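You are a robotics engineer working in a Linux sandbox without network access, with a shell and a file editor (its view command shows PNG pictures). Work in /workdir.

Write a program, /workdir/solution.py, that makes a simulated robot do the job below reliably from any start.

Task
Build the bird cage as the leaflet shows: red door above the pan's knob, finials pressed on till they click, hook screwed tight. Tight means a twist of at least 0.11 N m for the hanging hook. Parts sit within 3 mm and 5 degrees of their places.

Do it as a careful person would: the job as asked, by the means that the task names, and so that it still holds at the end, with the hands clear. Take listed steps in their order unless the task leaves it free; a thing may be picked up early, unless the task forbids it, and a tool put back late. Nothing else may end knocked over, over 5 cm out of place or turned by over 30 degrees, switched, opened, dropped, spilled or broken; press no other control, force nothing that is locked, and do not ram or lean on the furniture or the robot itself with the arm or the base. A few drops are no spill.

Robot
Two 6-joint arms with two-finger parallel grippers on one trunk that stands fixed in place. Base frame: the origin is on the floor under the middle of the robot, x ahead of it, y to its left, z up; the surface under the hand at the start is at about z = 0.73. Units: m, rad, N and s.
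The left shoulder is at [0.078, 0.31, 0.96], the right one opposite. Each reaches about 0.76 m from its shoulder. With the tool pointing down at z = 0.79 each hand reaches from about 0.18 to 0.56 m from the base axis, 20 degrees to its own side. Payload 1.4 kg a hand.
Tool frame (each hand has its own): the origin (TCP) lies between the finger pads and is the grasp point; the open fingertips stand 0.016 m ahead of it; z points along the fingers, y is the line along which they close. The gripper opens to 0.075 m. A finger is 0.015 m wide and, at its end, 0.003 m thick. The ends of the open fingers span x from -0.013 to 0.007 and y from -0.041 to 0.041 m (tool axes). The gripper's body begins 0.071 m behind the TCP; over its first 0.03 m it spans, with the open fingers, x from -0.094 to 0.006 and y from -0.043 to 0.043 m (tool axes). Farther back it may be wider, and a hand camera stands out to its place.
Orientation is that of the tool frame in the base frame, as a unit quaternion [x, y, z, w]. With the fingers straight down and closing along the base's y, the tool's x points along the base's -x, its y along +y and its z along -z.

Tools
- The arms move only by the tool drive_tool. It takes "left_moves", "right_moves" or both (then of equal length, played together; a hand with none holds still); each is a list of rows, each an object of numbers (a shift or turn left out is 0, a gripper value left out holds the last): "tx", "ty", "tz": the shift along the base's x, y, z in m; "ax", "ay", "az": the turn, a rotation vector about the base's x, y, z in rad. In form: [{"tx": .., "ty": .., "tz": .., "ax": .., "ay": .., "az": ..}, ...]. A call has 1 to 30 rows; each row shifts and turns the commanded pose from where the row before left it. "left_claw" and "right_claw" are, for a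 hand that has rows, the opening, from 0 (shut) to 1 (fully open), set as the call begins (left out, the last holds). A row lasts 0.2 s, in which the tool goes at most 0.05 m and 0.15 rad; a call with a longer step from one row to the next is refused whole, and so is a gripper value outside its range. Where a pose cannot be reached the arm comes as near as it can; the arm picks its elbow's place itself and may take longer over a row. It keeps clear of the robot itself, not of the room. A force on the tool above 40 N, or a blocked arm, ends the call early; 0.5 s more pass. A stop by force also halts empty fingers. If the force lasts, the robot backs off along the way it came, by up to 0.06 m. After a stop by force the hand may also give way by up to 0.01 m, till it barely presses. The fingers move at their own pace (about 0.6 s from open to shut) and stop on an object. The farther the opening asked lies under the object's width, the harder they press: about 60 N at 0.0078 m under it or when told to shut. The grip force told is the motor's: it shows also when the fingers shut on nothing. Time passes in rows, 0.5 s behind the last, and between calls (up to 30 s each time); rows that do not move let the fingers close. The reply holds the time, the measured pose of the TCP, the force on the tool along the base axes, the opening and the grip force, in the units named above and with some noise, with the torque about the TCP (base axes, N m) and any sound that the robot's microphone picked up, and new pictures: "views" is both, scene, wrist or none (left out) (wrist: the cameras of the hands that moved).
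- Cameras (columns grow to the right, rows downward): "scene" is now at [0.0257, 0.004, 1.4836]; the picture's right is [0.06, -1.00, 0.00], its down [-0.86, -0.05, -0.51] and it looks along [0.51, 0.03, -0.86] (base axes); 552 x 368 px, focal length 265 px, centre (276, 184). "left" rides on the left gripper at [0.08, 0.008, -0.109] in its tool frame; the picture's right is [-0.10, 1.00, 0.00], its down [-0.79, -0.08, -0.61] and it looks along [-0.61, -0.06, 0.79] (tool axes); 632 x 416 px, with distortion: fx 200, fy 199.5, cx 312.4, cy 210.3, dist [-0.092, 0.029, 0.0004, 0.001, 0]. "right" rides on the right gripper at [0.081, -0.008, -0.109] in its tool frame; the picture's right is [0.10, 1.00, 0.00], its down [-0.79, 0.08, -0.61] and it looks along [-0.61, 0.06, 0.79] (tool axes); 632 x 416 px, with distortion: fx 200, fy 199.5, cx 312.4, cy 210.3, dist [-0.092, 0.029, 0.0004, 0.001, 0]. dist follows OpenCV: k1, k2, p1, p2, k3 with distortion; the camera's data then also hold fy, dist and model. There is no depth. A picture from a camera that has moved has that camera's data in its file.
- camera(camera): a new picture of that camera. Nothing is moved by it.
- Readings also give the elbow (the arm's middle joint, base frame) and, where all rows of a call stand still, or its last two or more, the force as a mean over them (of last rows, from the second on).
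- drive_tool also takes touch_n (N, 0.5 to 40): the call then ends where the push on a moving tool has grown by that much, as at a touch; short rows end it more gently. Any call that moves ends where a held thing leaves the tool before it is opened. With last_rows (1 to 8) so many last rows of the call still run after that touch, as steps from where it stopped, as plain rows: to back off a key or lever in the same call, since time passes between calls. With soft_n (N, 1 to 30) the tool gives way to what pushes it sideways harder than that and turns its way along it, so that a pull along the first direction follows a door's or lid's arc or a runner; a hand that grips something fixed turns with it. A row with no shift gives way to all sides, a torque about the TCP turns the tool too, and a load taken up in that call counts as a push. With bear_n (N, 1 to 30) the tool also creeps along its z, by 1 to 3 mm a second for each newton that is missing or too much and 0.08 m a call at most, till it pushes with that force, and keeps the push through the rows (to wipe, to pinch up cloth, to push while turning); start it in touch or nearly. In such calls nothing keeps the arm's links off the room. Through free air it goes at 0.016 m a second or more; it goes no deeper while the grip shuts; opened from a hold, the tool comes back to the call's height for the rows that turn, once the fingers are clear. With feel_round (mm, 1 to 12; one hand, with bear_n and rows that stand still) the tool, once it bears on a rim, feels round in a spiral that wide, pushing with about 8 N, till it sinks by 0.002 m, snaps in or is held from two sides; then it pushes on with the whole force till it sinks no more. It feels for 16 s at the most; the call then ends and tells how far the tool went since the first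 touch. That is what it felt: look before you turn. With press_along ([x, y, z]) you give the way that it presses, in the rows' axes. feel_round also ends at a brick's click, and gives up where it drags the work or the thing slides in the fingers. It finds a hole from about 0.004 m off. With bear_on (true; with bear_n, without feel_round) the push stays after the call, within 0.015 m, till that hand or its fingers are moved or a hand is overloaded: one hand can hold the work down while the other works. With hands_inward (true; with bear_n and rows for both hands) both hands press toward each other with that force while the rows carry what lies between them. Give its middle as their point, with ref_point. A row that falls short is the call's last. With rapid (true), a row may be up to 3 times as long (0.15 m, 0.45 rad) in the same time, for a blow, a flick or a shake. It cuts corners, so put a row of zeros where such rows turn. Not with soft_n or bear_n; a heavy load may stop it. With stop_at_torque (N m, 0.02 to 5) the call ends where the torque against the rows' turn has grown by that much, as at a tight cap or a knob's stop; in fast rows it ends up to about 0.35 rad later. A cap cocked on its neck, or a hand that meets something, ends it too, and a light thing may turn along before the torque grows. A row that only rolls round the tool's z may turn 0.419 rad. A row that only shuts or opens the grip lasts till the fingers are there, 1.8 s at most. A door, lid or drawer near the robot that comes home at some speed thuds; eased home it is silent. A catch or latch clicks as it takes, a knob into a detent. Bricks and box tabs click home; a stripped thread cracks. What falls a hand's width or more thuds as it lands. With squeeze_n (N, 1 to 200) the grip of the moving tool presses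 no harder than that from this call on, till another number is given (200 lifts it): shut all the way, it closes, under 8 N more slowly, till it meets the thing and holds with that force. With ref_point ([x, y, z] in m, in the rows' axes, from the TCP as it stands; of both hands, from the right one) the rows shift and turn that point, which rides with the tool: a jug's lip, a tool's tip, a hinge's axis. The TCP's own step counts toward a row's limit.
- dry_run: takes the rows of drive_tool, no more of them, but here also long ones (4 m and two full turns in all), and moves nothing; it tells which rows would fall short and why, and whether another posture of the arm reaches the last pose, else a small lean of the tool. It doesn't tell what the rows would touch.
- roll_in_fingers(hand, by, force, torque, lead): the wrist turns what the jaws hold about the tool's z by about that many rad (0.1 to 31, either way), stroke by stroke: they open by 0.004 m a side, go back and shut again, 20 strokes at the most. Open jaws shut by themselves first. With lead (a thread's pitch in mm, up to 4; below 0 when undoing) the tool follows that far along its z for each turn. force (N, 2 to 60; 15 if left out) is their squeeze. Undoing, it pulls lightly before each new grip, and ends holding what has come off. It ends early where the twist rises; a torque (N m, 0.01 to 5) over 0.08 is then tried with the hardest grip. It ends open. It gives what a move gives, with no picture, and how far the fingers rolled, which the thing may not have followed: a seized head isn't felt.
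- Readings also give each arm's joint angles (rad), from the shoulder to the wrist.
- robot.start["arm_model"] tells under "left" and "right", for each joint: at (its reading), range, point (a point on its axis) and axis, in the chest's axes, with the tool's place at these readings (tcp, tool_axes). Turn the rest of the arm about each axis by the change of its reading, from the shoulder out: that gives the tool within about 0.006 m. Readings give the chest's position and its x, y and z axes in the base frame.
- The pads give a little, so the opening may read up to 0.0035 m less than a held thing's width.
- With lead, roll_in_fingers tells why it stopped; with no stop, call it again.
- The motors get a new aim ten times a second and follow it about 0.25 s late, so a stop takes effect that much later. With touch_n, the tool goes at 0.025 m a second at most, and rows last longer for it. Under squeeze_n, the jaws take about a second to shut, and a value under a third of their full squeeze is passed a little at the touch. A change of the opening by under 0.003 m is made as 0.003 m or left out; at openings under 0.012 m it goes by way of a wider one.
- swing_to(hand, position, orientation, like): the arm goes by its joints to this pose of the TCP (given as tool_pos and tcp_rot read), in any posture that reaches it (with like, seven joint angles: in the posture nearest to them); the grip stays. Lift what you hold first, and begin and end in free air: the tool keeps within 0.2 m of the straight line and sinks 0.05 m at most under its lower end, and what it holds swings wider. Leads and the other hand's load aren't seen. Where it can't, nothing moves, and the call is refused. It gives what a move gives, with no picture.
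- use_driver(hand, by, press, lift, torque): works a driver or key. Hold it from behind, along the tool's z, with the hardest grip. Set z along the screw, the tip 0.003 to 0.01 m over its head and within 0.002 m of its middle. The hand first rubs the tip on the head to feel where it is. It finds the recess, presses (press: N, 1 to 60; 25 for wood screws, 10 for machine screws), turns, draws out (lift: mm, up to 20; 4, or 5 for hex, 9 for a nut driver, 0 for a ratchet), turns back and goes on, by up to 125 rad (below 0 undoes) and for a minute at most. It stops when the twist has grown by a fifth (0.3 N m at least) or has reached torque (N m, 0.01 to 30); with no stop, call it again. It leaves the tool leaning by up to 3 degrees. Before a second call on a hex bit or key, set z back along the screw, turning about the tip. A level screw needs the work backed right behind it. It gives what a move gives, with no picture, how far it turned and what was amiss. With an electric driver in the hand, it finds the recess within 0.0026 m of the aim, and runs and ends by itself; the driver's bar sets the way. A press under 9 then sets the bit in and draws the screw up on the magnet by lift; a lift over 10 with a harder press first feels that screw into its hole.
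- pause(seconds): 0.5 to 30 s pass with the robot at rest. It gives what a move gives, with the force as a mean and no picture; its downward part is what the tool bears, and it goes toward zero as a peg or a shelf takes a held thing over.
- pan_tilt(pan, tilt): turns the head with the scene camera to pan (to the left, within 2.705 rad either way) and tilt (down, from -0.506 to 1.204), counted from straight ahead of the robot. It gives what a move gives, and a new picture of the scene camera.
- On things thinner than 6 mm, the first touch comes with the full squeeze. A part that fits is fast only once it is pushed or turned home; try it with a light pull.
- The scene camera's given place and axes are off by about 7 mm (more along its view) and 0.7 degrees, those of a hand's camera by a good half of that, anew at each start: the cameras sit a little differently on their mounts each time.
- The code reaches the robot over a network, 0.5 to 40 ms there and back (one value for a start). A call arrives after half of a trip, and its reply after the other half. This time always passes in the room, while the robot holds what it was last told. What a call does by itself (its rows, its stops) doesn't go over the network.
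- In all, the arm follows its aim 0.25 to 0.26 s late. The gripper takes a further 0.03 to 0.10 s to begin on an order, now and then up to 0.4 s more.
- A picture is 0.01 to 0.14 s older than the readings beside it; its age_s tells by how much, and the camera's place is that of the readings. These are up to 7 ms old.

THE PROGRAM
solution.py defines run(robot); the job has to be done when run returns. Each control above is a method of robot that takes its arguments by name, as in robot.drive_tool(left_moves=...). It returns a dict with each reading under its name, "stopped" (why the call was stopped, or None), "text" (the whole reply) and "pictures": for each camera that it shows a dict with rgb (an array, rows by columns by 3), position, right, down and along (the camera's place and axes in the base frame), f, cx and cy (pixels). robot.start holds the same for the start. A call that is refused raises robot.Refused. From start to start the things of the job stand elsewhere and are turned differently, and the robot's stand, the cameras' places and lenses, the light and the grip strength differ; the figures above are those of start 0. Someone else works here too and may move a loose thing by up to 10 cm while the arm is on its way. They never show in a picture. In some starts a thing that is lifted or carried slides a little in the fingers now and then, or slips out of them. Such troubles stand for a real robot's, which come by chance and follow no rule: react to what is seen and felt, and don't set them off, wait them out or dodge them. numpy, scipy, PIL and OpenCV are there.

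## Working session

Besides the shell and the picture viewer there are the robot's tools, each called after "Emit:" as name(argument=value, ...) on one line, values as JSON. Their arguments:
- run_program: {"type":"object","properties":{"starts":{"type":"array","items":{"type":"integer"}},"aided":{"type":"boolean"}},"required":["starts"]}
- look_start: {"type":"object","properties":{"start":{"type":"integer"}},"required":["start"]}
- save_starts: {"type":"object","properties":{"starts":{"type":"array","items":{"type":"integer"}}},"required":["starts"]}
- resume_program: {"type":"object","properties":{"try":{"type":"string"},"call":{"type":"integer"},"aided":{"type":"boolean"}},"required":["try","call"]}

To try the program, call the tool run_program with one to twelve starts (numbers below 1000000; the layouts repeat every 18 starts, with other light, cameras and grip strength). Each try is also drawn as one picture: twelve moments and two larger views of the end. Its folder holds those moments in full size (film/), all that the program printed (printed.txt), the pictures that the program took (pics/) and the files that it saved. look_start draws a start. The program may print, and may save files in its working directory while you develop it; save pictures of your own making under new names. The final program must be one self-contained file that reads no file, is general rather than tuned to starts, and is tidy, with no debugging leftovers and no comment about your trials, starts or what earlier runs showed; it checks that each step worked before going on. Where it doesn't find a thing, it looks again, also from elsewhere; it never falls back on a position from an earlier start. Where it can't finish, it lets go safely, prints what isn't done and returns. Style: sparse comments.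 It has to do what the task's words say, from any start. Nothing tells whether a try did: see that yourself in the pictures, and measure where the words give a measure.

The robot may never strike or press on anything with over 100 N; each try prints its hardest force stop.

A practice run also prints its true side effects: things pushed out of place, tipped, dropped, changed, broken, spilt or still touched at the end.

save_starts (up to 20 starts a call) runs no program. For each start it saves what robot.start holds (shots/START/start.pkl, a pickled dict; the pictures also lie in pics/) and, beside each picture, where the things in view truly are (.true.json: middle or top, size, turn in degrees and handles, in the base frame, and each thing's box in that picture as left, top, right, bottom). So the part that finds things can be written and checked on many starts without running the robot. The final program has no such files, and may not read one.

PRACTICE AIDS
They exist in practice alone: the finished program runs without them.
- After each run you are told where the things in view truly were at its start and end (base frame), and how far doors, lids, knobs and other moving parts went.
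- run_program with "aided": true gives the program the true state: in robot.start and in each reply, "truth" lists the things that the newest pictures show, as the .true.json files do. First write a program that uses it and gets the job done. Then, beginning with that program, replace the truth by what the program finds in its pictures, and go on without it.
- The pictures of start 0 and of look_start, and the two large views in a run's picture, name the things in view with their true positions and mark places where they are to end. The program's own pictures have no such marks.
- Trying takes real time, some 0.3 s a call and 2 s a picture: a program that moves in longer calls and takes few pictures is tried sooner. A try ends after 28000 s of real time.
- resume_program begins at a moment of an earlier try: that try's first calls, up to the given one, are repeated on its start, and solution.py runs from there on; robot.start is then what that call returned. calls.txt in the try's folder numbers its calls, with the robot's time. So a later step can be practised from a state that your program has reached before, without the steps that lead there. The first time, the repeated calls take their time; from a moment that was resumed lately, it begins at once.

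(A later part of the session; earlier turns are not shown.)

View /workdir/v/a.png

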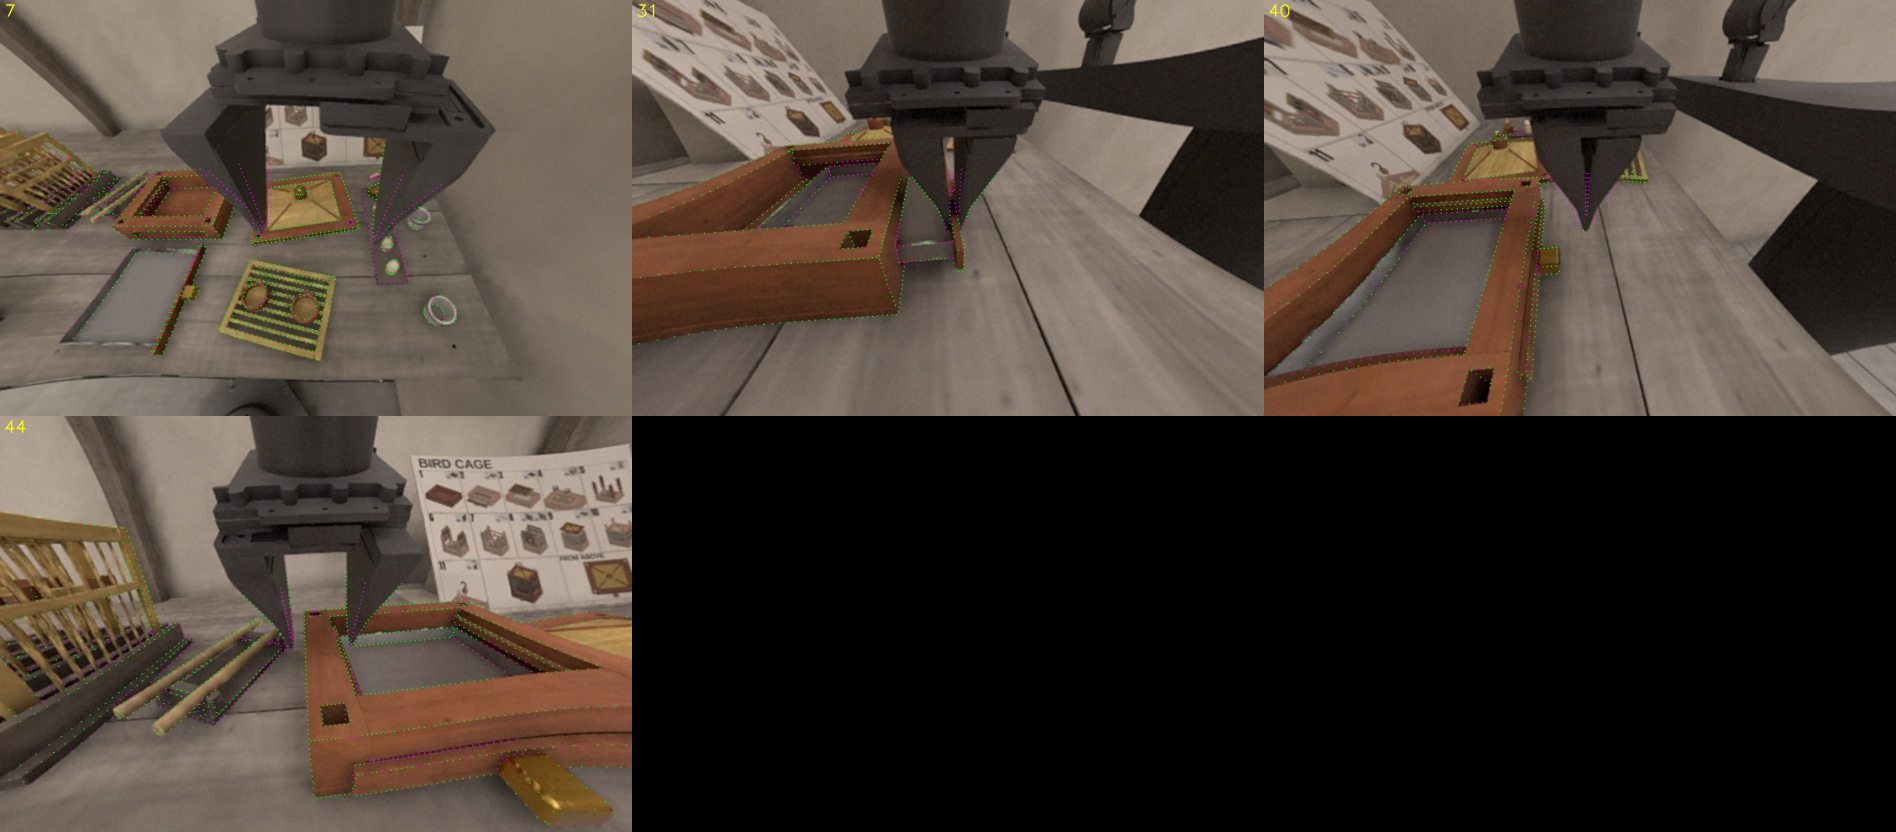

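```bash
cd /workdir && ls && wc -l src/*.py dev/*.py && cat solution.py dev/cfg.txt dev/harness.py
```

```text
dev
pics
runs
shots
solution.py
src
start0
v
   169 src/a_geo.py
   186 src/b_parts.py
   238 src/c_view.py
    81 src/d_arm.py
   267 src/e_world.py
   135 src/f_find.py
    98 src/g_plan.py
   114 src/h_hand.py
    88 src/i_grip.py
   188 src/j_work.py
   200 src/k_job.py
    29 dev/armfit.py
    37 dev/ba0.py
    24 dev/ba1.py
    59 dev/ba2.py
     8 dev/bashow.py
     3 dev/build.py
  1764 dev/core.py
    12 dev/crops.py
     5 dev/dims.py
    60 dev/ex.py
    22 dev/feas.py
     9 dev/feas2.py
    23 dev/finger0.py
    58 dev/finger1.py
    41 dev/fit_small.py
    19 dev/fric.py
    24 dev/fric2.py
    68 dev/harness.py
    49 dev/kin0.py
    48 dev/leaf.py
    70 dev/models0.py
    11 dev/mont.py
    19 dev/ortho.py
    18 dev/ortho2.py
     5 dev/ov.py
     9 dev/pick.py
    11 dev/show.py
     6 dev/sub.py
    35 dev/t.py
    22 dev/te.py
    24 dev/tf.py
     2 dev/tp.py
  4358 total
import sys
sys.path.insert(0,'/workdir/dev')
from harness import *
CFG=eval(open('/workdir/dev/cfg.txt').read())
def run(robot):
    job=begin(robot,CFG.get('resume'))
    try:
        for k,step in enumerate(job.steps()):
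            if k<getattr(job,'k',0): continue
            if k>=CFG.get('stop',99): break
            step(); job.k=k+1; checkpoint(job,f'step {k} done')
    except Exception:
        log(traceback.format_exc()); print(traceback.format_exc()[-400:])
dict(stop=4)
"""Development wrapper: tracing, overlays, checkpoints."""
import sys,pickle,time,os,traceback,re
sys.path.insert(0,'/workdir/dev')
import core
from core import *
np.set_printoptions(suppress=True,linewidth=200,precision=1)
S=dict(n=0,pic=0,t0=time.time(),job=None,time=0)
def log(*a):
    with open('trace.txt','a') as f: print(f"[{S['n']}]",*a,file=f)
core.log=log
def mmdeg(v): return np.r_[v[:3]*1000,np.degrees(v[3:])]
core.mmdeg=mmdeg
def overlay(w,pic):
    raw=pic.raw; im=cv2.resize(raw[:,:,::-1],None,fx=2,fy=2,interpolation=cv2.INTER_CUBIC)
    im=(255*(im/255.)**0.8).astype(np.uint8); o=w.outline(pic,4)
    if len(o.uv):
        o.scan(4); a=o.agree(np.zeros(len(o.uv)))
        for uv,g in zip(o.uv,a): cv2.circle(im,tuple(np.round(((uv+.5)*2-.5)*8).astype(int)),5,(0,255,0) if g>.5 else (255,0,255),-1,cv2.LINE_AA,3)
    return im if pic.camera=='scene' else im[::-1,::-1]
_pi=Picture.__init__
def pi(self,camera,data): _pi(self,camera,data); self.raw=data['rgb']; self.data={k:v for k,v in data.items()}
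Picture.__init__=pi
_see=World.see
def see(self,pic,watch=()):
    before={t:t.local for t in self.things}; cam=self.camera_pose(pic)
    os.makedirs('ov',exist_ok=True)
    if S.get('keep'): pickle.dump((Dump.dumps((self,pic.camera,pic.data,watch))),open(f"ov/{S['n']}.pkl",'wb'))
    r=_see(self,pic,watch)
    e=mmdeg(untwist(inv(cam)@self.camera_pose(pic)))
    log('see',pic.camera,'inn %.1f %.2f'%(np.linalg.norm(e[:3]),np.linalg.norm(e[3:])),*[f"{t.kind.name}:{t.fit:.2f}/{t.points} {mmdeg(untwist(inv(before[t])@t.local))}" for t in watch])
    cv2.imwrite(f"ov/{S['n']}.jpg",overlay(self,pic),[1,88]); return r
World.see=see
_call=Rig.call
def call(self,name,**k):
    S['n']+=1; r=_call(self,name,**k); S['time']=r.get('time_s',S['time'])
    if 'truth' in r: S['truth']=r['truth']
    if name!='camera':
        h='left' if 'left_moves' in k or k.get('hand')=='left' else 'right'
        extra=[l for l in r['text'].split('\n') if not re.match(r'(time_s|left_|right_|chest|head pan|(left|right) joints allow)',l)]
        log(name,h[0],len(k.get(h+'_moves',())),{a:(round(b,2) if isinstance(b,float) else b) for a,b in k.items() if 'moves' not in a and a!='views'} or '','t',S['time'],'F',r.get(h+'_force'),'w %.1f'%(1000*r.get(h+'_gripper_width',0)),*extra)
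    return r
Rig.call=call
KINDS={k:v for k,v in vars(core).items() if isinstance(v,Kind)}
class Dump(pickle.Pickler):
    def persistent_id(self,o):
        if isinstance(o,Kind):
            for k,v in KINDS.items():
                if v is o: return k
        if isinstance(o,(Picture,)) or (S['job'] is not None and o is S['job'].rig.robot): return 'none'
    @staticmethod
    def dumps(o):
        import io; f=io.BytesIO(); Dump(f).dump(o); return f.getvalue()
class Load(pickle.Unpickler):
    def persistent_load(self,p): return KINDS.get(p)
    @staticmethod
    def loads(b):
        import io; return Load(io.BytesIO(b)).load()
def checkpoint(job,tag):
    os.makedirs('ck',exist_ok=True); rep=job.rig.reply; job.rig.reply=None; pat=job.patterns; job.patterns={}
    open(f"ck/{S['n']}.pkl",'wb').write(Dump.dumps((job,S['n'],tag))); job.rig.reply=rep; job.patterns=pat
    log('== checkpoint',tag,'real %.0f'%(time.time()-S['t0']))
core.checkpoint=checkpoint
def begin(robot,resume=None):
    S['keep']=True
    if resume and robot.start.get('time_s',1)>0:
        job,S['n'],tag=Load.loads(open('/workdir/runs/%s/ck/%d.pkl'%resume,'rb').read()); job.rig.robot=robot; job.grips=make_grips()
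    else: job=Job(robot)
    S['job']=job; return job
```

```bash
cd /workdir && cat src/a_geo.py src/b_parts.py
```

```text
import cv2
import numpy as np
from scipy.ndimage import gaussian_filter1d
from scipy.sparse.csgraph import dijkstra
from scipy.spatial.distance import cdist
from scipy.spatial.transform import Rotation

MM = 0.001
EYE = np.eye(4)
UP = np.array([0.0, 0.0, 1.0])
DOWN = np.diag([-1.0, 1.0, -1.0])


# ---------------------------------------------------------------- rigid motions

def rot(v):
    return cv2.Rodrigues(np.asarray(v, float))[0]


def rotvec(R):
    return Rotation.from_matrix(R).as_rotvec()


def rx(deg):
    return rot([np.radians(deg), 0, 0])


def ry(deg):
    return rot([0, np.radians(deg), 0])


def rz(deg):
    return rot([0, 0, np.radians(deg)])


def pose(R=None, p=(0, 0, 0)):
    M = np.eye(4)
    if R is not None:
        M[:3, :3] = R
    M[:3, 3] = p
    return M


def shift(x, y, z):
    return pose(None, (x, y, z))


def inv(M):
    return pose(M[:3, :3].T, -M[:3, :3].T @ M[:3, 3])


def apply(M, P):
    return np.asarray(P, float) @ M[:3, :3].T + M[:3, 3]


def twist(v):
    return pose(rot(v[3:]), v[:3])


def untwist(M):
    return np.r_[M[:3, 3], rotvec(M[:3, :3])]


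def skew(v):
    return np.array([[0, -v[2], v[1]], [v[2], 0, -v[0]], [-v[1], v[0], 0]])


def adjoint(M):
    A = np.zeros((6, 6))
    A[:3, :3] = A[3:, 3:] = M[:3, :3]
    A[:3, 3:] = skew(M[:3, 3]) @ M[:3, :3]
    return A


def unit(v):
    v = np.asarray(v, float)
    return v / np.maximum(np.linalg.norm(v, axis=-1, keepdims=True), 1e-12)


def yaw_of(M):
    return np.degrees(np.arctan2(M[1, 0], M[0, 0]))


def tilt_of(M):
    return np.degrees(np.arccos(np.clip(M[2, 2], -1, 1)))


def wrap(deg, period=360):
    return (deg + period / 2) % period - period / 2


def between(A, B, t):
    return pose(rot(t * rotvec(B[:3, :3] @ A[:3, :3].T)) @ A[:3, :3], A[:3, 3] + t * (B[:3, 3] - A[:3, 3]))


# ---------------------------------------------------------------- meshes (built in mm)

ANY, WOOD, CANE, BRASS, IVORY, CHINA, STEEL, SLATE, BLACK, RED, BLUE, BEECH = range(12)


def loft(rings, stuff, closed=True):
    """Quads between counter-clockwise rings of points, listed from the bottom up."""
    rings = np.asarray(rings, float)
    stuffs = np.broadcast_to(stuff, len(rings) - 1)
    n = rings.shape[1]
    faces = [([a[i], a[(i + 1) % n], b[(i + 1) % n], b[i]], s)
             for a, b, s in zip(rings, rings[1:], stuffs) for i in range(n)]
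    if closed:
        for ring, s in ((rings[0][::-1], stuffs[0]), (rings[-1], stuffs[-1])):
            faces += [([ring[0], ring[i], ring[i + 1], ring[min(i + 2, n - 1)]], s) for i in range(1, n - 1, 2)]
    return [faces]


def rect(x0, x1, y0, y1, z):
    (x0, x1), (y0, y1) = sorted((x0, x1)), sorted((y0, y1))
    return [(x0, y0, z), (x1, y0, z), (x1, y1, z), (x0, y1, z)]


def box(x0, x1, y0, y1, z0, z1, stuff):
    return loft([rect(x0, x1, y0, y1, z0), rect(x0, x1, y0, y1, z1)], stuff)


def lathe(profile, stuff, at=(0, 0), n=20, closed=True):
    a = (np.arange(n) + 0.5) * 2 * np.pi / n
    return loft([np.c_[at[0] + r * np.cos(a), at[1] + r * np.sin(a), np.full(n, z)] for r, z in profile], stuff, closed)


def placed(solids, R=None, p=(0, 0, 0)):
    M = pose(R, p)
    return [[(apply(M, quad), s) for quad, s in faces] for faces in solids]


def rod(a, b, r, stuff, n=6):
    d = np.subtract(b, a, dtype=float)
    R = Rotation.align_vectors([d], [UP])[0].as_matrix()
    return placed(lathe([(r, 0), (r, np.linalg.norm(d))], stuff, n=n), R, a)


class Mesh:
    """Quads for ray casting and their edges. Edges of 'plain' solids only hide things."""

    def __init__(self, solids, plain=()):
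        quads, stuffs, edges, sides = [], [], [], []
        for k, faces in enumerate(list(solids) + list(plain)):
            seen = {}
            for quad, stuff in faces:
                keys = [tuple(np.round(v, 4) + 0.0) for v in quad]
                for i in range(4):
                    a, b = keys[i], keys[(i + 1) % 4]
                    if a != b and k < len(solids):
                        if (b, a) in seen:
                            edges.append((quad[i], quad[(i + 1) % 4]))
                            sides.append((seen[b, a], len(quads)))
                        seen[a, b] = len(quads)
                quads.append(quad)
                stuffs.append(stuff)
        self.quads = np.array(quads) * MM
        self.stuff = np.array(stuffs)
        q = self.quads
        cross = np.cross(q[:, 2] - q[:, 0], q[:, 3] - q[:, 1])
        self.area = np.linalg.norm(cross, axis=1) / 2
        self.normals = unit(cross)
        self.edges = np.array(edges).reshape(-1, 2, 3) * MM
        self.sides = np.array(sides, int).reshape(-1, 2)
        a, b = self.sides.T
        self.sharp = ((self.normals[a] * self.normals[b]).sum(1) < 0.45) | (self.stuff[a] != self.stuff[b])
        self.low, self.high = q.min((0, 1)), q.max((0, 1))
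        self.corners = np.array([[x, y, z] for x in (self.low[0], self.high[0])
                                 for y in (self.low[1], self.high[1]) for z in (self.low[2], self.high[2])])


# ---------------------------------------------------------------- the kit (mm)

SIGNS = (-1, 1)


class Kind:
    """Shape of a part. Blocks (x0, x1, y0, y1, z0, z1, corner radius) stand in for it in clearance checks."""

    def __init__(self, name, solids, blocks, turns, plain=(), mass=0.03):
        self.name, self.turns, self.mass = name, turns, mass
        self.mesh = Mesh(solids, plain)
        blocks = np.array([tuple(b) + (0,) * (7 - len(b)) for b in blocks], float) * MM
        self.centres = (blocks[:, 0:6:2] + blocks[:, 1:6:2]) / 2
        self.halves = np.abs(blocks[:, 0:6:2] - blocks[:, 1:6:2]) / 2
        self.radii = blocks[:, 6]
        self.low, self.high = (self.centres - self.halves).min(0), (self.centres + self.halves).max(0)
        points = []
        for centre, half, radius in zip(self.centres, self.halves, self.radii):
            grid = np.stack(np.meshgrid(*(np.linspace(-h, h, 2 + int(h / 0.009)) for h in half)), -1).reshape(-1, 3)
            grid = grid[(np.abs(grid) > half - 1e-6).any(1)]
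            if radius:
                grid[:, :2] = unit(grid[:, :2]) * np.minimum(np.linalg.norm(grid[:, :2], axis=1, keepdims=True), radius)
            points.append(centre + grid)
        self.points = np.concatenate(points)

    def distance(self, P):
        d = np.abs(P[:, None] - self.centres) - self.halves
        flat = np.linalg.norm(np.maximum(d[..., :2] + self.radii[:, None], 0), axis=2) - self.radii
        return np.hypot(np.maximum(flat, 0), np.maximum(d[..., 2], 0)).min(1)

    def symmetries(self):
        return [pose(rz(a)) for a in np.arange(0, 360, 360 / (self.turns or 24))]


def boxes(blocks, stuff):
    return [solid for b in blocks for solid in box(*b, stuff)]


def drum(r, z0, z1, x=0):
    return x - r, x + r, -r, r, z0, z1, r


def make_base():
    floor, back, beam = (-103, 103, -83, 83, 0, 7.2), (-77, 77, 59, 83, 7.2, 45.8), (-77, 77, -83, -59, 27.2, 45.8)
    sides = [(s * 77, s * 103, -83, 83, 7.2, 45.8) for s in SIGNS]
    ledges = [(s * 71.4, s * 77, -59, 59, 28.8, 35.2) for s in SIGNS]
    walls = [(s * a, s * b, -83, 83, 7.2, 45.8) for s in SIGNS for a, b in ((77, 83.8), (96.2, 103))]
    walls += [(s * 83.8, s * 96.2, a, b, 7.2, 45.8) for s in SIGNS for a, b in ((-83, -76.2), (-63.8, 63.8), (76.2, 83))]
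    return Kind('base', boxes([floor, back, beam] + walls + ledges, WOOD), [floor, back, beam] + sides + ledges, 1, mass=0.5)


def make_pan():
    board, knob = (-85, 85, -75.3, -70.8, 0, 17.6), (-10.2, 10.2, -93.5, -75.3, 2.8, 14.5)
    tray = loft([rect(-74, 74, -70.9, 69.2, 0), rect(-74, 74, -70.9, 69.2, 14.1),
                 rect(-73, 73, -70.85, 68.2, 14.1), rect(-73, 73, -70.85, 68.2, 1)], STEEL)
    walls = [(s * 73, s * 74, -71, 69, 0, 14) for s in SIGNS] + [(-74, 74, 68, 69, 0, 14), (-74, 74, -71, 69, 0, 1)]
    return Kind('pan', tray + box(*board, WOOD) + box(*knob, BRASS), walls + [board, knob], 1, mass=0.15)


def make_grate():
    solids = boxes([(-67.3, 67.3, 13.1 * i - 1.8, 13.1 * i + 1.8, 0.5, 4.6) for i in range(-3, 4)], CANE)
    for s in SIGNS:
        solids += boxes([(s * 67.3, s * 76.2, -58.2, 58.2, 0, 5.5), (-67.3, 67.3, s * 50.5, s * 58.2, 0, 5.5)], CANE)
        solids += lathe([(20.7, 7), (20.7, 16), (16.8, 16), (16.8, 7)], WOOD, (40 * s, 0), closed=False)
    discs = [solid for s in SIGNS for solid in lathe([(20.5, 4.6), (20.5, 7)], CANE, (40 * s, 0))]
    return Kind('grate', solids, [(-76, 76, -58, 58, 0, 5.5)] + [drum(20.7, 5, 16, 40 * s) for s in SIGNS], 2, discs, 0.05)


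def make_cup():
    profile = [(15.5, 0), (17.2, 20), (17.5, 24.3), (18, 30), (16.5, 30), (14, 2)]
    return Kind('cup', lathe(profile, [CHINA, BLUE, CHINA, CHINA, CHINA], n=24), [drum(18, 0, 30)], 0)


def make_post():
    solids = boxes([(-6, 6, -6, 6, 31.8, 171.3), (-5.9, 5.9, -5.9, 5.9, 0, 31.8)], WOOD)
    solids += boxes([(a * 3.8, a * 10.7, b * 3.8, b * 10.7, 31.8, 171.3) for a in SIGNS for b in SIGNS], WOOD)
    solids += lathe([(3.9, 171.3), (3.9, 188.8), (2, 193)], CANE, n=14)
    return Kind('post', solids, [(-10.7, 10.7, -10.7, 10.7, 32, 171), (-6, 6, -6, 6, 0, 32), drum(4, 171, 193)], 4, mass=0.04)


def make_panel(name, half, bars, pitch, extra=(), blocks=(), turns=2):
    frame = [(s * (half - 9.9), s * half, -2.9, 2.9, 0, 139) for s in SIGNS]
    frame += [(9.9 - half, half - 9.9, -2.9, 2.9, a, b) for a, b in ((0, 14.3), (78.6, 86), (125.6, 139))]
    rods = [solid for i in range(bars) for solid in
            lathe([(1.6, 14.3), (1.6, 125.6)], CANE, ((i - (bars - 1) / 2) * pitch, 0), n=4)]
    return Kind(name, boxes(frame, CANE) + list(extra), [(-half, half, -2.9, 2.9, 0, 139)] + list(blocks), turns, rods, 0.04)


def make_short():
    cradles = [(x + a, x + b, 2.9, 14.7, z0, z1) for x in (-28, 28)
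               for a, b, z0, z1 in ((-8.6, 8.6, 78.4, 86.4), (-8.6, -6, 86.4, 95.5), (6, 8.6, 86.4, 95.5))]
    return make_panel('short panel', 63.5, 8, 12, boxes(cradles, WOOD), cradles, 1)


def make_door():
    frame = [(s * 25, s * 30, -2.6, 2.6, 15, 72) for s in SIGNS] + [(-25, 25, -2.6, 2.6, a, a + 5) for a in (15, 67)]
    return make_panel('door panel', 83.5, 11, 12.3, boxes(frame, RED))


def make_roof():
    solids = box(-103, 103, -83, 83, 0, 8.2, WOOD) + loft([rect(-72.3, 72.3, -60, 60, 8.2), rect(-10, 10, -8, 8, 32.5)], CANE)
    solids += lathe([(13.9, 30), (13.9, 46.8)], WOOD) + lathe([(2.4, 46.8), (2.4, 57.5)], BRASS, n=10)
    for x in (-90, 90):
        for y in (-70, 70):
            solids += lathe([(4.6, 8.2), (4.6, 8.3)], ANY, (x, y), n=12)
    steps = [(-x, x, -0.83 * x, 0.83 * x, 8, z) for x, z in ((62, 15), (45, 22), (28, 28))]
    return Kind('roof', solids, [(-103, 103, -83, 83, 0, 8.2), drum(13.9, 28, 46.8), drum(2.5, 47, 58)] + steps, 2, mass=0.2)


def make_hook():
    arc = [(13.8 * np.cos(a), 0, 42.1 + 13.8 * np.sin(a)) for a in np.radians(np.linspace(-50, 180, 9))]
    wire = [(0, 0, 19.6), (0, 0, 26.3)] + arc
    solids = placed(lathe([(12.7, 0), (12.7, 15), (3, 19.6)], BRASS, n=8), rz(22.5))
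    solids += [solid for a, b in zip(wire, wire[1:]) for solid in rod(a, b, 2.1, BRASS)]
    return Kind('hook', solids, [drum(12, 0, 17), (-16, 16, -2, 2, 28, 58), drum(3, 17, 28)], 1)


def make_holder(name, blocks, turns=2):
    return Kind(name, boxes(blocks, SLATE), blocks, turns)


BASE, PAN, GRATE, CUP, POST, ROOF, HOOK = (make() for make in (make_base, make_pan, make_grate, make_cup, make_post, make_roof, make_hook))
SHORT, DOOR, LONG = make_short(), make_door(), make_panel('plain panel', 83.5, 11, 12.3)
PERCH = Kind('perch', placed(lathe([(4.9, -86), (4.9, 86)], BEECH, n=16), ry(90)), [(-86, 86, -4.9, 4.9, -4.9, 4.9)], 2)
FINIAL = Kind('finial', lathe([(8.9, 0), (8.9, 13.2), (4.2, 16.7), (8.3, 20.5), (6.3, 25.6), (3.7, 28.1), (1, 30)], IVORY, n=16),
              [drum(8.9, 0, 30)], 0)
BLOCK = make_holder('post block', [(-100.3, 100.3, -27, 27, 0, 37.4)])
STRIP = make_holder('strip', [(-110, 110, -24.8, 24.8, 0, 7)], 1)
REST = make_holder('perch rest', [(-59.4, 59.4, -32.2, 32.2, 0, 4.8)] + [
    (s * 54.8, s * 59.4, a, b, 4.8, 20.2) for s in SIGNS for a, b in ((-32.2, -25.5), (-14.5, 14.5), (25.5, 32.2))])
RACK = make_holder('rack', [(-85, 85, -100.4, 100.4, 0, 7.5)] + [
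    (-85, 85, y + s * 3.9, y + s * 12.7, 7.5, 31) for y in 52.2 * np.arange(-1.5, 2) for s in SIGNS], 1)


def at(x, y, z, yaw=0):
    return pose(rz(yaw), np.multiply((x, y, z), MM))


def spread(x, y, z, roll, pitch, yaw):
    """Standard deviations given in mm and degrees."""
    return np.r_[np.multiply((x, y, z), MM), np.radians((roll, pitch, yaw))]


# What stands in each holder, and how loosely
CONTENTS = {
    BLOCK: [(POST, at(x, 0, 5.8), spread(0.7, 0.7, 0.4, 0.7, 0.7, 5)) for x in (-78, -26, 26, 78)],
    RACK: [(kind, at(0, 52.2 * (i - 1.5), 7.7), spread(3, 0.6, 0.3, 1.5, 0.2, 0.4)) for i, kind in enumerate((SHORT, SHORT, LONG, LONG))],
    REST: [(PERCH, at(0, y, 20.6), spread(3, 0.7, 0.5, 0.01, 0.3, 0.5)) for y in (-20, 20)],
    STRIP: [(FINIAL, at(x, 0, 7), spread(3, 3, 0.3, 0.3, 0.3, 0.01)) for x in (-88, -46, -4, 38)]
    + [(HOOK, at(86, 0, 7, -90), spread(3, 3, 0.3, 0.3, 0.3, 15))],
}


# ---------------------------------------------------------------- the hand (tool frame, mm)

# Sections of a finger: z, from x, to x, thickness, share of that thickness at the back
FINGER_SECTIONS = ((-51.3, -47.6, 7.1, 23.3, 0.3), (-11.7, -26.8, 6.8, 7.3, 0.4), (12, -9.2, 7.5, 2.4, 0.7), (15.9, -4, 6.2, 2.5, 0.7))
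FINGER_RINGS = np.array([[(a, 0.6, z), (b, 0.6, z), (b, 0.6 + t, z), (a, 0.6 + k * t, z)] for z, a, b, t, k in FINGER_SECTIONS])
OPEN_WIDTH = 0.075


def make_finger(side):
    rings = FINGER_RINGS if side > 0 else FINGER_RINGS[:, ::-1] * (1, -1, 1)
    triangles = [([q[0], q[i], q[i + 1], q[i + 1]], s) for q, s in loft(rings, BLACK)[0] for i in (1, 2)]
    return Mesh([triangles], box(-60, 13, 0, side * 25, -73, -49, BLACK))


FINGER_MESHES = [make_finger(s) for s in SIGNS]
PALM_MESH = Mesh([], boxes([(-94, 8, -46, 46, -84, -70), (-50, 12, -24, 24, -75, -57)], BLACK)
                 + lathe([(33, -200), (33, -80)], BLACK, (-44.5, 0), n=10))
LINK_MESH = Mesh([], lathe([(55, -40), (55, 290)], ANY, n=8))


def hand_balls(width):
    """Centres and radii (m) of balls that cover the hand."""
    rings = [a + (b - a) * t for a, b, n in zip(FINGER_RINGS, FINGER_RINGS[1:], (3, 3, 1)) for t in np.arange(n) / n]
    rings += [FINGER_RINGS[-1], np.array([(-58, 0.6, -66), (13, 0.6, -66), (13, 24, -66), (-58, 18, -66)])]
    skin = [r[i] + (r[j] - r[i]) * t for r in rings for i, j in ((0, 1), (3, 2)) for t in np.linspace(0, 1, 2 + int((r[1, 0] - r[0, 0]) / 14))]
    skin = np.c_[np.array(skin) + (0, width / MM / 2, 0), np.zeros(len(skin))]
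    balls = [(x, y, -80, 10) for x in np.linspace(-85, 0, 5) for y in np.linspace(-36, 36, 5)]
    balls += [(x, y, -68, 10) for x in (-42, -20, 2) for y in (-14, 14)]
    balls += [(-44.5, 0, z, 36) for z in (-112, -140, -168)]
    balls += [(84, 0, -114, 22)] + [(x, 0, -132 + 0.2 * x, 12) for x in (0, 20, 40, 60)]
    return np.r_[skin, skin * (1, -1, 1, 1), balls] * MM
```

```bash
cd /workdir && cat src/c_view.py src/d_arm.py
```

```text
# ---------------------------------------------------------------- pictures

# log(R/G), log(G/B), log brightness against the table: means, then spreads
COLOURS = {
    WOOD: (0.62, 0.36, -0.35, 0.16, 0.16, 0.60),
    CANE: (0.12, 0.66, 0.30, 0.09, 0.20, 0.60),
    BRASS: (0.20, 1.15, 0.00, 0.12, 0.50, 0.60),
    IVORY: (0.01, 0.10, 0.55, 0.05, 0.08, 0.35),
    CHINA: (-0.01, -0.03, 0.35, 0.05, 0.08, 0.40),
    STEEL: (-0.07, -0.08, 0.15, 0.06, 0.08, 0.55),
    SLATE: (0.02, 0.02, -0.60, 0.07, 0.08, 0.50),
    BLACK: (-0.02, -0.05, -1.00, 0.08, 0.10, 0.45),
    RED: (1.30, 0.05, -0.45, 0.40, 0.25, 0.50),
    BLUE: (-0.15, -0.45, -0.40, 0.15, 0.25, 0.45),
    BEECH: (0.14, 0.28, 0.00, 0.06, 0.08, 0.55),
}
COLOUR_TABLE = np.array([(0, 0, 0, 9, 9, 9)] + [COLOURS[s] for s in sorted(COLOURS)], np.float32)


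class Picture:
    def __init__(self, camera, data):
        self.camera = camera
        self.f = np.array([data['f'], data.get('fy', data['f'])], float)
        self.c = np.array([data['cx'], data['cy']]) - 0.5
        self.dist = np.asarray(data.get('dist', np.zeros(5)), float)
        axes = np.c_[data['right'], data['down'], data['along']]
        self.read = pose(Rotation.from_matrix(axes).as_matrix(), data['position'])
        rgb = data['rgb'].astype(np.float32)
        self.size = np.array(rgb.shape[1::-1])
        self.rgb = rgb / self.table_grey(rgb)

    @staticmethod
    def table_grey(rgb):
        px = cv2.blur(rgb, (5, 5))[::4, ::4].reshape(-1, 3) + 1
        tone = np.log(px[:, :2] / px[:, 1:])
        lit = (px.mean(1) > 60) & (px.max(1) < 235)
        centre = np.zeros(2)
        for reach in (0.25, 0.12, 0.08):
            grey = lit & (np.abs(tone - centre).max(1) < reach)
            if grey.sum() < 50:
                return np.full(3, 110, np.float32)
            centre = np.median(tone[grey], 0)
        return (np.exp([centre[0], 0, -centre[1]]) * np.median(px[grey, 1])).astype(np.float32)

    def bend(self, xy):
        k1, k2, p1, p2, k3 = self.dist
        x, y = xy[..., 0], xy[..., 1]
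        r2 = x * x + y * y
        g = 1 + r2 * (k1 + r2 * (k2 + r2 * k3))
        return np.stack([x * g + 2 * p1 * x * y + p2 * (r2 + 2 * x * x),
                         y * g + p1 * (r2 + 2 * y * y) + 2 * p2 * x * y], -1) * self.f + self.c

    def project(self, P):
        return self.bend(np.clip(P[..., :2] / np.maximum(P[..., 2:], 1e-4), -3, 3))

    def inside(self, uv, margin=2):
        return ((uv >= margin) & (uv <= self.size - 1 - margin)).all(-1)

    def sample(self, uv, image=None):
        image = self.rgb if image is None else image
        flat = uv.reshape(-1, 2).astype(np.float32)
        n = len(flat)
        grid = np.zeros((n // 1024 + 1, 1024, 2), np.float32)
        grid.reshape(-1, 2)[:n] = flat
        out = cv2.remap(image, grid, None, cv2.INTER_LINEAR, borderMode=cv2.BORDER_REPLICATE)
        return out.reshape((-1,) + image.shape[2:])[:n].reshape(uv.shape[:-1] + image.shape[2:])


def tones(rgb):
    c = np.log(np.maximum(rgb, 0) + 0.04)
    return np.stack([c[..., 0] - c[..., 1], c[..., 1] - c[..., 2], np.log(np.maximum(rgb.mean(-1), 0) + 0.04)], -1)


def likeness(tone, stuff):
    """0 to 1: how well a colour suits a material."""
    t = COLOUR_TABLE[stuff]
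    d2 = (((tone - t[..., :3]) / t[..., 3:]) ** 2).sum(-1)
    return 1 / (1 + (d2 / 7) ** 2)


def cast(xy, bodies):
    """First hit of each ray (x, y, 1) on bodies [(mesh, pose in the camera)]: depth, body, material, normal."""
    n = len(xy)
    depth, body, stuff, normal = np.full(n, 9.0), np.full(n, -1), np.zeros(n, int), np.zeros((n, 3))
    rays = np.c_[xy, np.ones(n)]
    for k, (mesh, M) in enumerate(bodies):
        c = apply(M, mesh.corners)
        if c[:, 2].max() < 0.005:
            continue
        near = np.arange(n)
        if c[:, 2].min() > 0.005:
            c = c[:, :2] / c[:, 2:]
            near = np.flatnonzero(((xy >= c.min(0)) & (xy <= c.max(0))).all(1))
        if not len(near):
            continue
        N = mesh.normals @ M[:3, :3].T
        Q = apply(M, mesh.quads)
        d = (N * Q[:, 0]).sum(1)
        front = np.flatnonzero(d < 0)
        if not len(front):
            continue
        walls = np.cross(np.roll(Q[front], -1, 1), Q[front]).transpose(1, 2, 0).astype(np.float32)
        for part in np.array_split(near, len(near) * len(front) // 400000 + 1):
            r = rays[part].astype(np.float32)
            hit = r @ walls[0] >= 0
            for w in walls[1:]:
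                hit &= r @ w >= 0
            i, f = np.nonzero(hit)
            i, f = part[i], front[f]
            t = d[f] / np.minimum((rays[i] * N[f]).sum(1), -1e-9)
            order = np.argsort(-t)
            order = order[t[order] < depth[i[order]]]
            i, f = i[order], f[order]
            depth[i], body[i], stuff[i], normal[i] = t[order], k, mesh.stuff[f], N[f]
    return depth, body, stuff, normal


class Outline:
    """Points along the visible edges of some bodies, and what the picture shows across each."""

    def __init__(self, pic, bodies, wanted, spacing=3.0):
        found = [self.sample_edges(pic, k, *bodies[k], spacing) for k in wanted]
        body, edge, along, P, D = (np.concatenate(a) for a in zip(*found))
        xy = P[:, :2] / P[:, 2:]
        tangent = unit(D[:, :2] - xy * D[:, 2:])
        across = tangent[:, ::-1] * (1, -1) / pic.f[0]
        n = len(P)
        steps = (-0.15, 0.15, -1.8, 1.8)
        depth, owner, stuff, normal = (a.reshape((4, n) + a.shape[1:]) for a in
                                       cast(np.concatenate([xy + s * across for s in steps]), bodies))
        slack = 0.0004 + 0.008 * P[:, 2]
        own = (np.abs(depth[:2] - P[:, 2]) < slack) & (owner[:2] == body)
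        shown = own.any(0) & (depth[:2].min(0) > P[:, 2] - slack)
        crease = (normal[0] * normal[1]).sum(1) < 0.8
        self.step = (stuff[0] != stuff[1])
        real = self.step | crease | (np.abs(depth[0] - depth[1]) > 0.004)
        alone = (stuff[0] == stuff[2]) & (stuff[1] == stuff[3])
        for a, b in ((0, 2), (1, 3)):
            alone &= self.step | ((normal[a] * normal[b]).sum(1) > 0.8)
        keep = shown & real & alone
        self.pic, self.step, self.usable = pic, self.step[keep], keep[keep]
        self.body, self.edge, self.along, self.P = body[keep], edge[keep], along[keep], P[keep]
        self.stuff = stuff[:2, keep]
        xy, tangent = xy[keep], tangent[keep]
        self.uv = pic.bend(xy)
        self.tangent = unit(pic.bend(xy + 1e-4 * tangent) - self.uv)
        self.normal = self.tangent[:, ::-1] * (1, -1)
        # pixels across the edge per metre that the point moves in the camera's frame
        g = np.stack([((pic.project(self.P + 1e-5 * e) - self.uv) * self.normal).sum(1) for e in np.eye(3)], 1) / 1e-5
        self.gain = np.c_[g, np.cross(self.P, g)]

    @staticmethod
    def sample_edges(pic, k, mesh, M, spacing):
        eye = inv(M)[:3, 3]
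        facing = ((eye - mesh.edges[:, :1]) * mesh.normals[mesh.sides]).sum(2) > 0
        index = np.flatnonzero(np.where(mesh.sharp, facing.any(1), facing[:, 0] != facing[:, 1]))
        E = apply(M, mesh.edges[index])
        far = np.linalg.norm(E, axis=2)
        angle = np.linalg.norm(E[:, 0] / far[:, :1] - E[:, 1] / far[:, 1:], axis=1)
        count = np.floor(angle * pic.f[0] / spacing + (index * 0.618) % 1).astype(int)
        row = np.repeat(np.arange(len(index)), count)
        s = (np.arange(len(row)) - np.repeat(np.cumsum(count) - count, count) + 0.5) / count[row]
        t = s * far[row, 0] / (s * far[row, 0] + (1 - s) * far[row, 1])
        D = E[row, 1] - E[row, 0]
        P = E[row, 0] + t[:, None] * D
        ok = (P[:, 2] > 0.015) & pic.inside(pic.project(P), 4)
        return np.full(ok.sum(), k), index[row][ok], t[ok], P[ok], D[ok]

    def scan(self, reach, keep=5):
        """Colour steps within reach pixels of each point: their offsets and how well they suit the model."""
        s = np.arange(-2 * int(reach + 4), 2 * int(reach + 4) + 1) / 2
        line = self.uv[:, None] + s[:, None] * self.normal[:, None]
        colour = sum(self.pic.sample(line + t * self.tangent[:, None]) for t in (-1.2, 0, 1.2)) / 3
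        slope = gaussian_filter1d(colour, 1.5, axis=1, order=1) * 2
        grey = slope.mean(2)
        power = np.sqrt(grey ** 2 + 4 * ((slope - grey[..., None]) ** 2).mean(2))
        mid, left, right = power[:, 5:-5], power[:, 4:-6], power[:, 6:-4]
        tone = tones(gaussian_filter1d(colour, 1.0, axis=1))
        before, after = tone[:, 1:-9], tone[:, 9:-1]
        a, b = self.stuff[0][:, None], self.stuff[1][:, None]
        fit = likeness(before, a) * likeness(after, b)
        for side, other, stuff, beyond in ((before, after, a, b), (after, before, b, a)):
            fit *= np.where(beyond == ANY, 1 - 0.8 * np.minimum(likeness(other, stuff) / likeness(side, stuff), 1), 1)
        contrast = mid / (colour[:, 5:-5].mean(2) + 0.25)
        score = fit * contrast ** 2 / (contrast ** 2 + 0.035 ** 2) * ((mid > left) & (mid >= right))
        score *= self.pic.inside(line[:, 5:-5]) & self.usable[:, None]
        offset = s[5:-5] + 0.25 * (right - left) / np.maximum(2 * mid - left - right, 1e-6)
        best = np.argsort(-score, 1)[:, :keep]
        self.score = np.take_along_axis(score, best, 1)
        self.offset = np.where(self.score > 0, np.take_along_axis(offset, best, 1), 99)

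    def pull(self, moved, sigma):
        """Soft matches for points that have moved by so many pixels: target offsets and weights."""
        sigma = np.broadcast_to(sigma, moved.shape)[:, None]
        w = self.score * np.exp(-0.5 * ((self.offset - moved[:, None]) / sigma) ** 2)
        total = w.sum(1)
        return (w * self.offset).sum(1) / np.maximum(total, 1e-9), total / (total + 0.15)

    def merit(self, moved, sigma):
        w = self.score * np.exp(-0.5 * ((self.offset - moved[..., None]) / sigma) ** 2)
        return np.log1p(w.max(-1) / 0.15)

    def agree(self, moved):
        w = self.score * np.exp(-0.5 * ((self.offset - moved[:, None]) / 1.0) ** 2)
        return np.minimum(w.max(1) / 0.4, 1)

    def settle(self, A, z, sigmas, noise=2.0):
        """Robust fit of whitened unknowns z, which move the points by A z pixels."""
        for sigma in sigmas:
            target, w = self.pull(A @ z, sigma)
            w = w / (noise * max(sigma, 1)) ** 2
            z = np.linalg.solve((A.T * w) @ A + np.eye(len(z)), (A.T * w) @ target)
        return z

    def search(self, A, tries=4000):
        """Like settle, but from the best of many guesses drawn from the prior."""
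        pick = np.random.default_rng(0).permutation(len(A))[:400]
        _, size, modes = np.linalg.svd(A[pick], full_matrices=False)
        spread = size / np.sqrt(len(pick))
        modes = modes[:max(1, min(8, (spread > 0.7).sum()))]
        sigma = float(np.clip(spread[0] / 5, 1.2, 3.5))
        grid = np.arange(-70, 71, dtype=float)
        table = self.merit(grid[:, None] + np.zeros(len(A)), sigma).T[pick].astype(np.float32)
        rng, B = np.random.default_rng(1), A[pick] @ modes.T
        Z = rng.normal(size=(tries, len(modes))) * 1.2
        Z[0] = 0
        for jitter in (0.35, 0.15, 0):
            cell = np.clip(np.rint(Z @ B.T).astype(int) + 70, 0, 140)
            value = table[np.arange(len(pick)), cell].sum(1) * 0.15 - 0.5 * (Z ** 2).sum(1)
            Z = Z[np.argsort(-value)[:60]]
            if jitter:
                Z = np.r_[Z, np.repeat(Z, 25, 0) + rng.normal(size=(25 * len(Z), len(modes))) * jitter]
        starts = [np.zeros(A.shape[1])] + [z @ modes for z in Z[:1]] + [z @ modes for z in Z[5::12]]
        ends = [self.settle(A, z, (sigma, sigma, 2, 1.5, 1.2)) for z in starts]
        weight = 0.15 * len(pick) / len(A)
        return max(ends, key=lambda z: self.merit(A @ z, 1.2).sum() * weight - 0.5 * z @ z)


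# ---------------------------------------------------------------- arm kinematics

UPPER, FORE, WRIST, CRANK = 0.264, 0.2523, 0.0739, 0.24
WRIST_TO_TCP = np.array([0.0445, 0.0, 0.166])
JOINT_LOW = np.array([-1.7, -1.5, 0.37, -1.536, -1.4, -2.059])
JOINT_HIGH = np.array([1.7, 2.0, 2.85, 1.536, 1.4, 2.059])


class Chain:
    """Joints: azimuth, shoulder, elbow, wrist pitch, wrist yaw, roll. Works on stacks of poses."""

    def __init__(self, start, side):
        points = np.array(start['arm_model'][side]['point'])
        self.foot = np.r_[points[0, :2], points[1, 2]] + start['chest position']
        self.sign = 1 if side == 'right' else -1

    def joints(self, reading):
        q, s = np.array(reading), self.sign
        return np.array([s * q[0], q[1], q[3], q[4], s * (np.pi / 2 - q[5]), s * q[6]])

    def frames(self, q):
        """Tool poses, and a point on each joint's axis with that axis."""
        a, shoulder, elbow, pitch, yaw, roll = np.moveaxis(np.asarray(q, float)[..., None], -2, 0)
        out = np.concatenate([np.cos(a), np.sin(a), 0 * a], -1)
        left = np.cross(UP, out)

        def lean(angle):
            return out * np.sin(angle) + UP * np.cos(angle)

        S = self.foot + 0.02 * out
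        E = S + UPPER * lean(shoulder)
        P = E + FORE * lean(shoulder + elbow - CRANK)
        ahead, pivot = lean(shoulder + elbow + pitch), lean(shoulder + elbow + pitch + np.pi / 2)
        W = P + WRIST * ahead
        z = ahead * np.cos(yaw) + left * np.sin(yaw)
        x = pivot * np.cos(roll) + np.cross(z, pivot) * np.sin(roll)
        T = np.zeros(z.shape[:-1] + (4, 4))
        T[..., :3, :3] = np.stack([x, np.cross(z, x), z], -1)
        T[..., :3, 3] = W + T[..., :3, :3] @ WRIST_TO_TCP
        T[..., 3, 3] = 1
        points = np.stack([self.foot + 0 * S, S, E, P, W, W], -2)
        return T, points, np.stack([UP + 0 * S, left, left, left, -pivot, z], -2)

    def tool(self, q):
        return self.frames(q)[0]

    def solve(self, T):
        """Joint angles for tool poses; NaN beyond the arm's length."""
        x, z = T[..., :3, 0], T[..., :3, 2]
        W = T[..., :3, 3] - T[..., :3, :3] @ WRIST_TO_TCP - self.foot
        a = np.arctan2(W[..., 1], W[..., 0])
        out = np.stack([np.cos(a), np.sin(a), 0 * a], -1)
        lean = np.arctan2((z * out).sum(-1), z[..., 2]) % (2 * np.pi)
        yaw = np.arcsin(np.clip((z * np.cross(UP, out)).sum(-1), -1, 1))
        pivot = out * np.cos(lean)[..., None] - UP * np.sin(lean)[..., None]
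        roll = np.arctan2((np.cross(pivot, x) * z).sum(-1), (pivot * x).sum(-1))
        r, h = (W * out).sum(-1) - 0.02 - WRIST * np.sin(lean), W[..., 2] - WRIST * np.cos(lean)
        c = (r * r + h * h - UPPER ** 2 - FORE ** 2) / (2 * UPPER * FORE)
        bend = np.where(np.abs(c) <= 1, np.arccos(np.clip(c, -1, 1)), np.nan)
        shoulder = np.arctan2(r, h) - np.arctan2(FORE * np.sin(bend), UPPER + FORE * np.cos(bend))
        return np.stack([a, shoulder, bend + CRANK, lean - shoulder - bend - CRANK, yaw, roll], -1)

    def jacobian(self, q):
        """Twist of the tool, in its own frame, per radian of each joint."""
        T, points, axes = self.frames(q)
        return np.r_[T[:3, :3].T @ np.cross(axes, T[:3, 3] - points).T, T[:3, :3].T @ axes.T]

    def gravity(self, q, load):
        """Rough torque on each joint from the links and from a load (kg) at the tool."""
        T, points, axes = self.frames(q)
        centres = np.array([points[1:3].mean(0), points[2:4].mean(0), points[3], apply(T, (-0.035, 0, -0.11)), T[:3, 3]])
        weights = np.outer([1.5, 1.0, 0.5, 0.9, load], -9.8 * UP)
        borne = np.array([1, 2, 3, 5, 5]) >= np.arange(6)[:, None]
        return ((np.cross(centres - points[:, None], weights) * axes[:, None]).sum(2) * borne).sum(1)


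def joint_room(q):
    """How far joint angles are from their limits (rad); -1 where there is no solution."""
    return np.nan_to_num(np.minimum(q - JOINT_LOW, JOINT_HIGH - q).min(-1), nan=-1.0)
```

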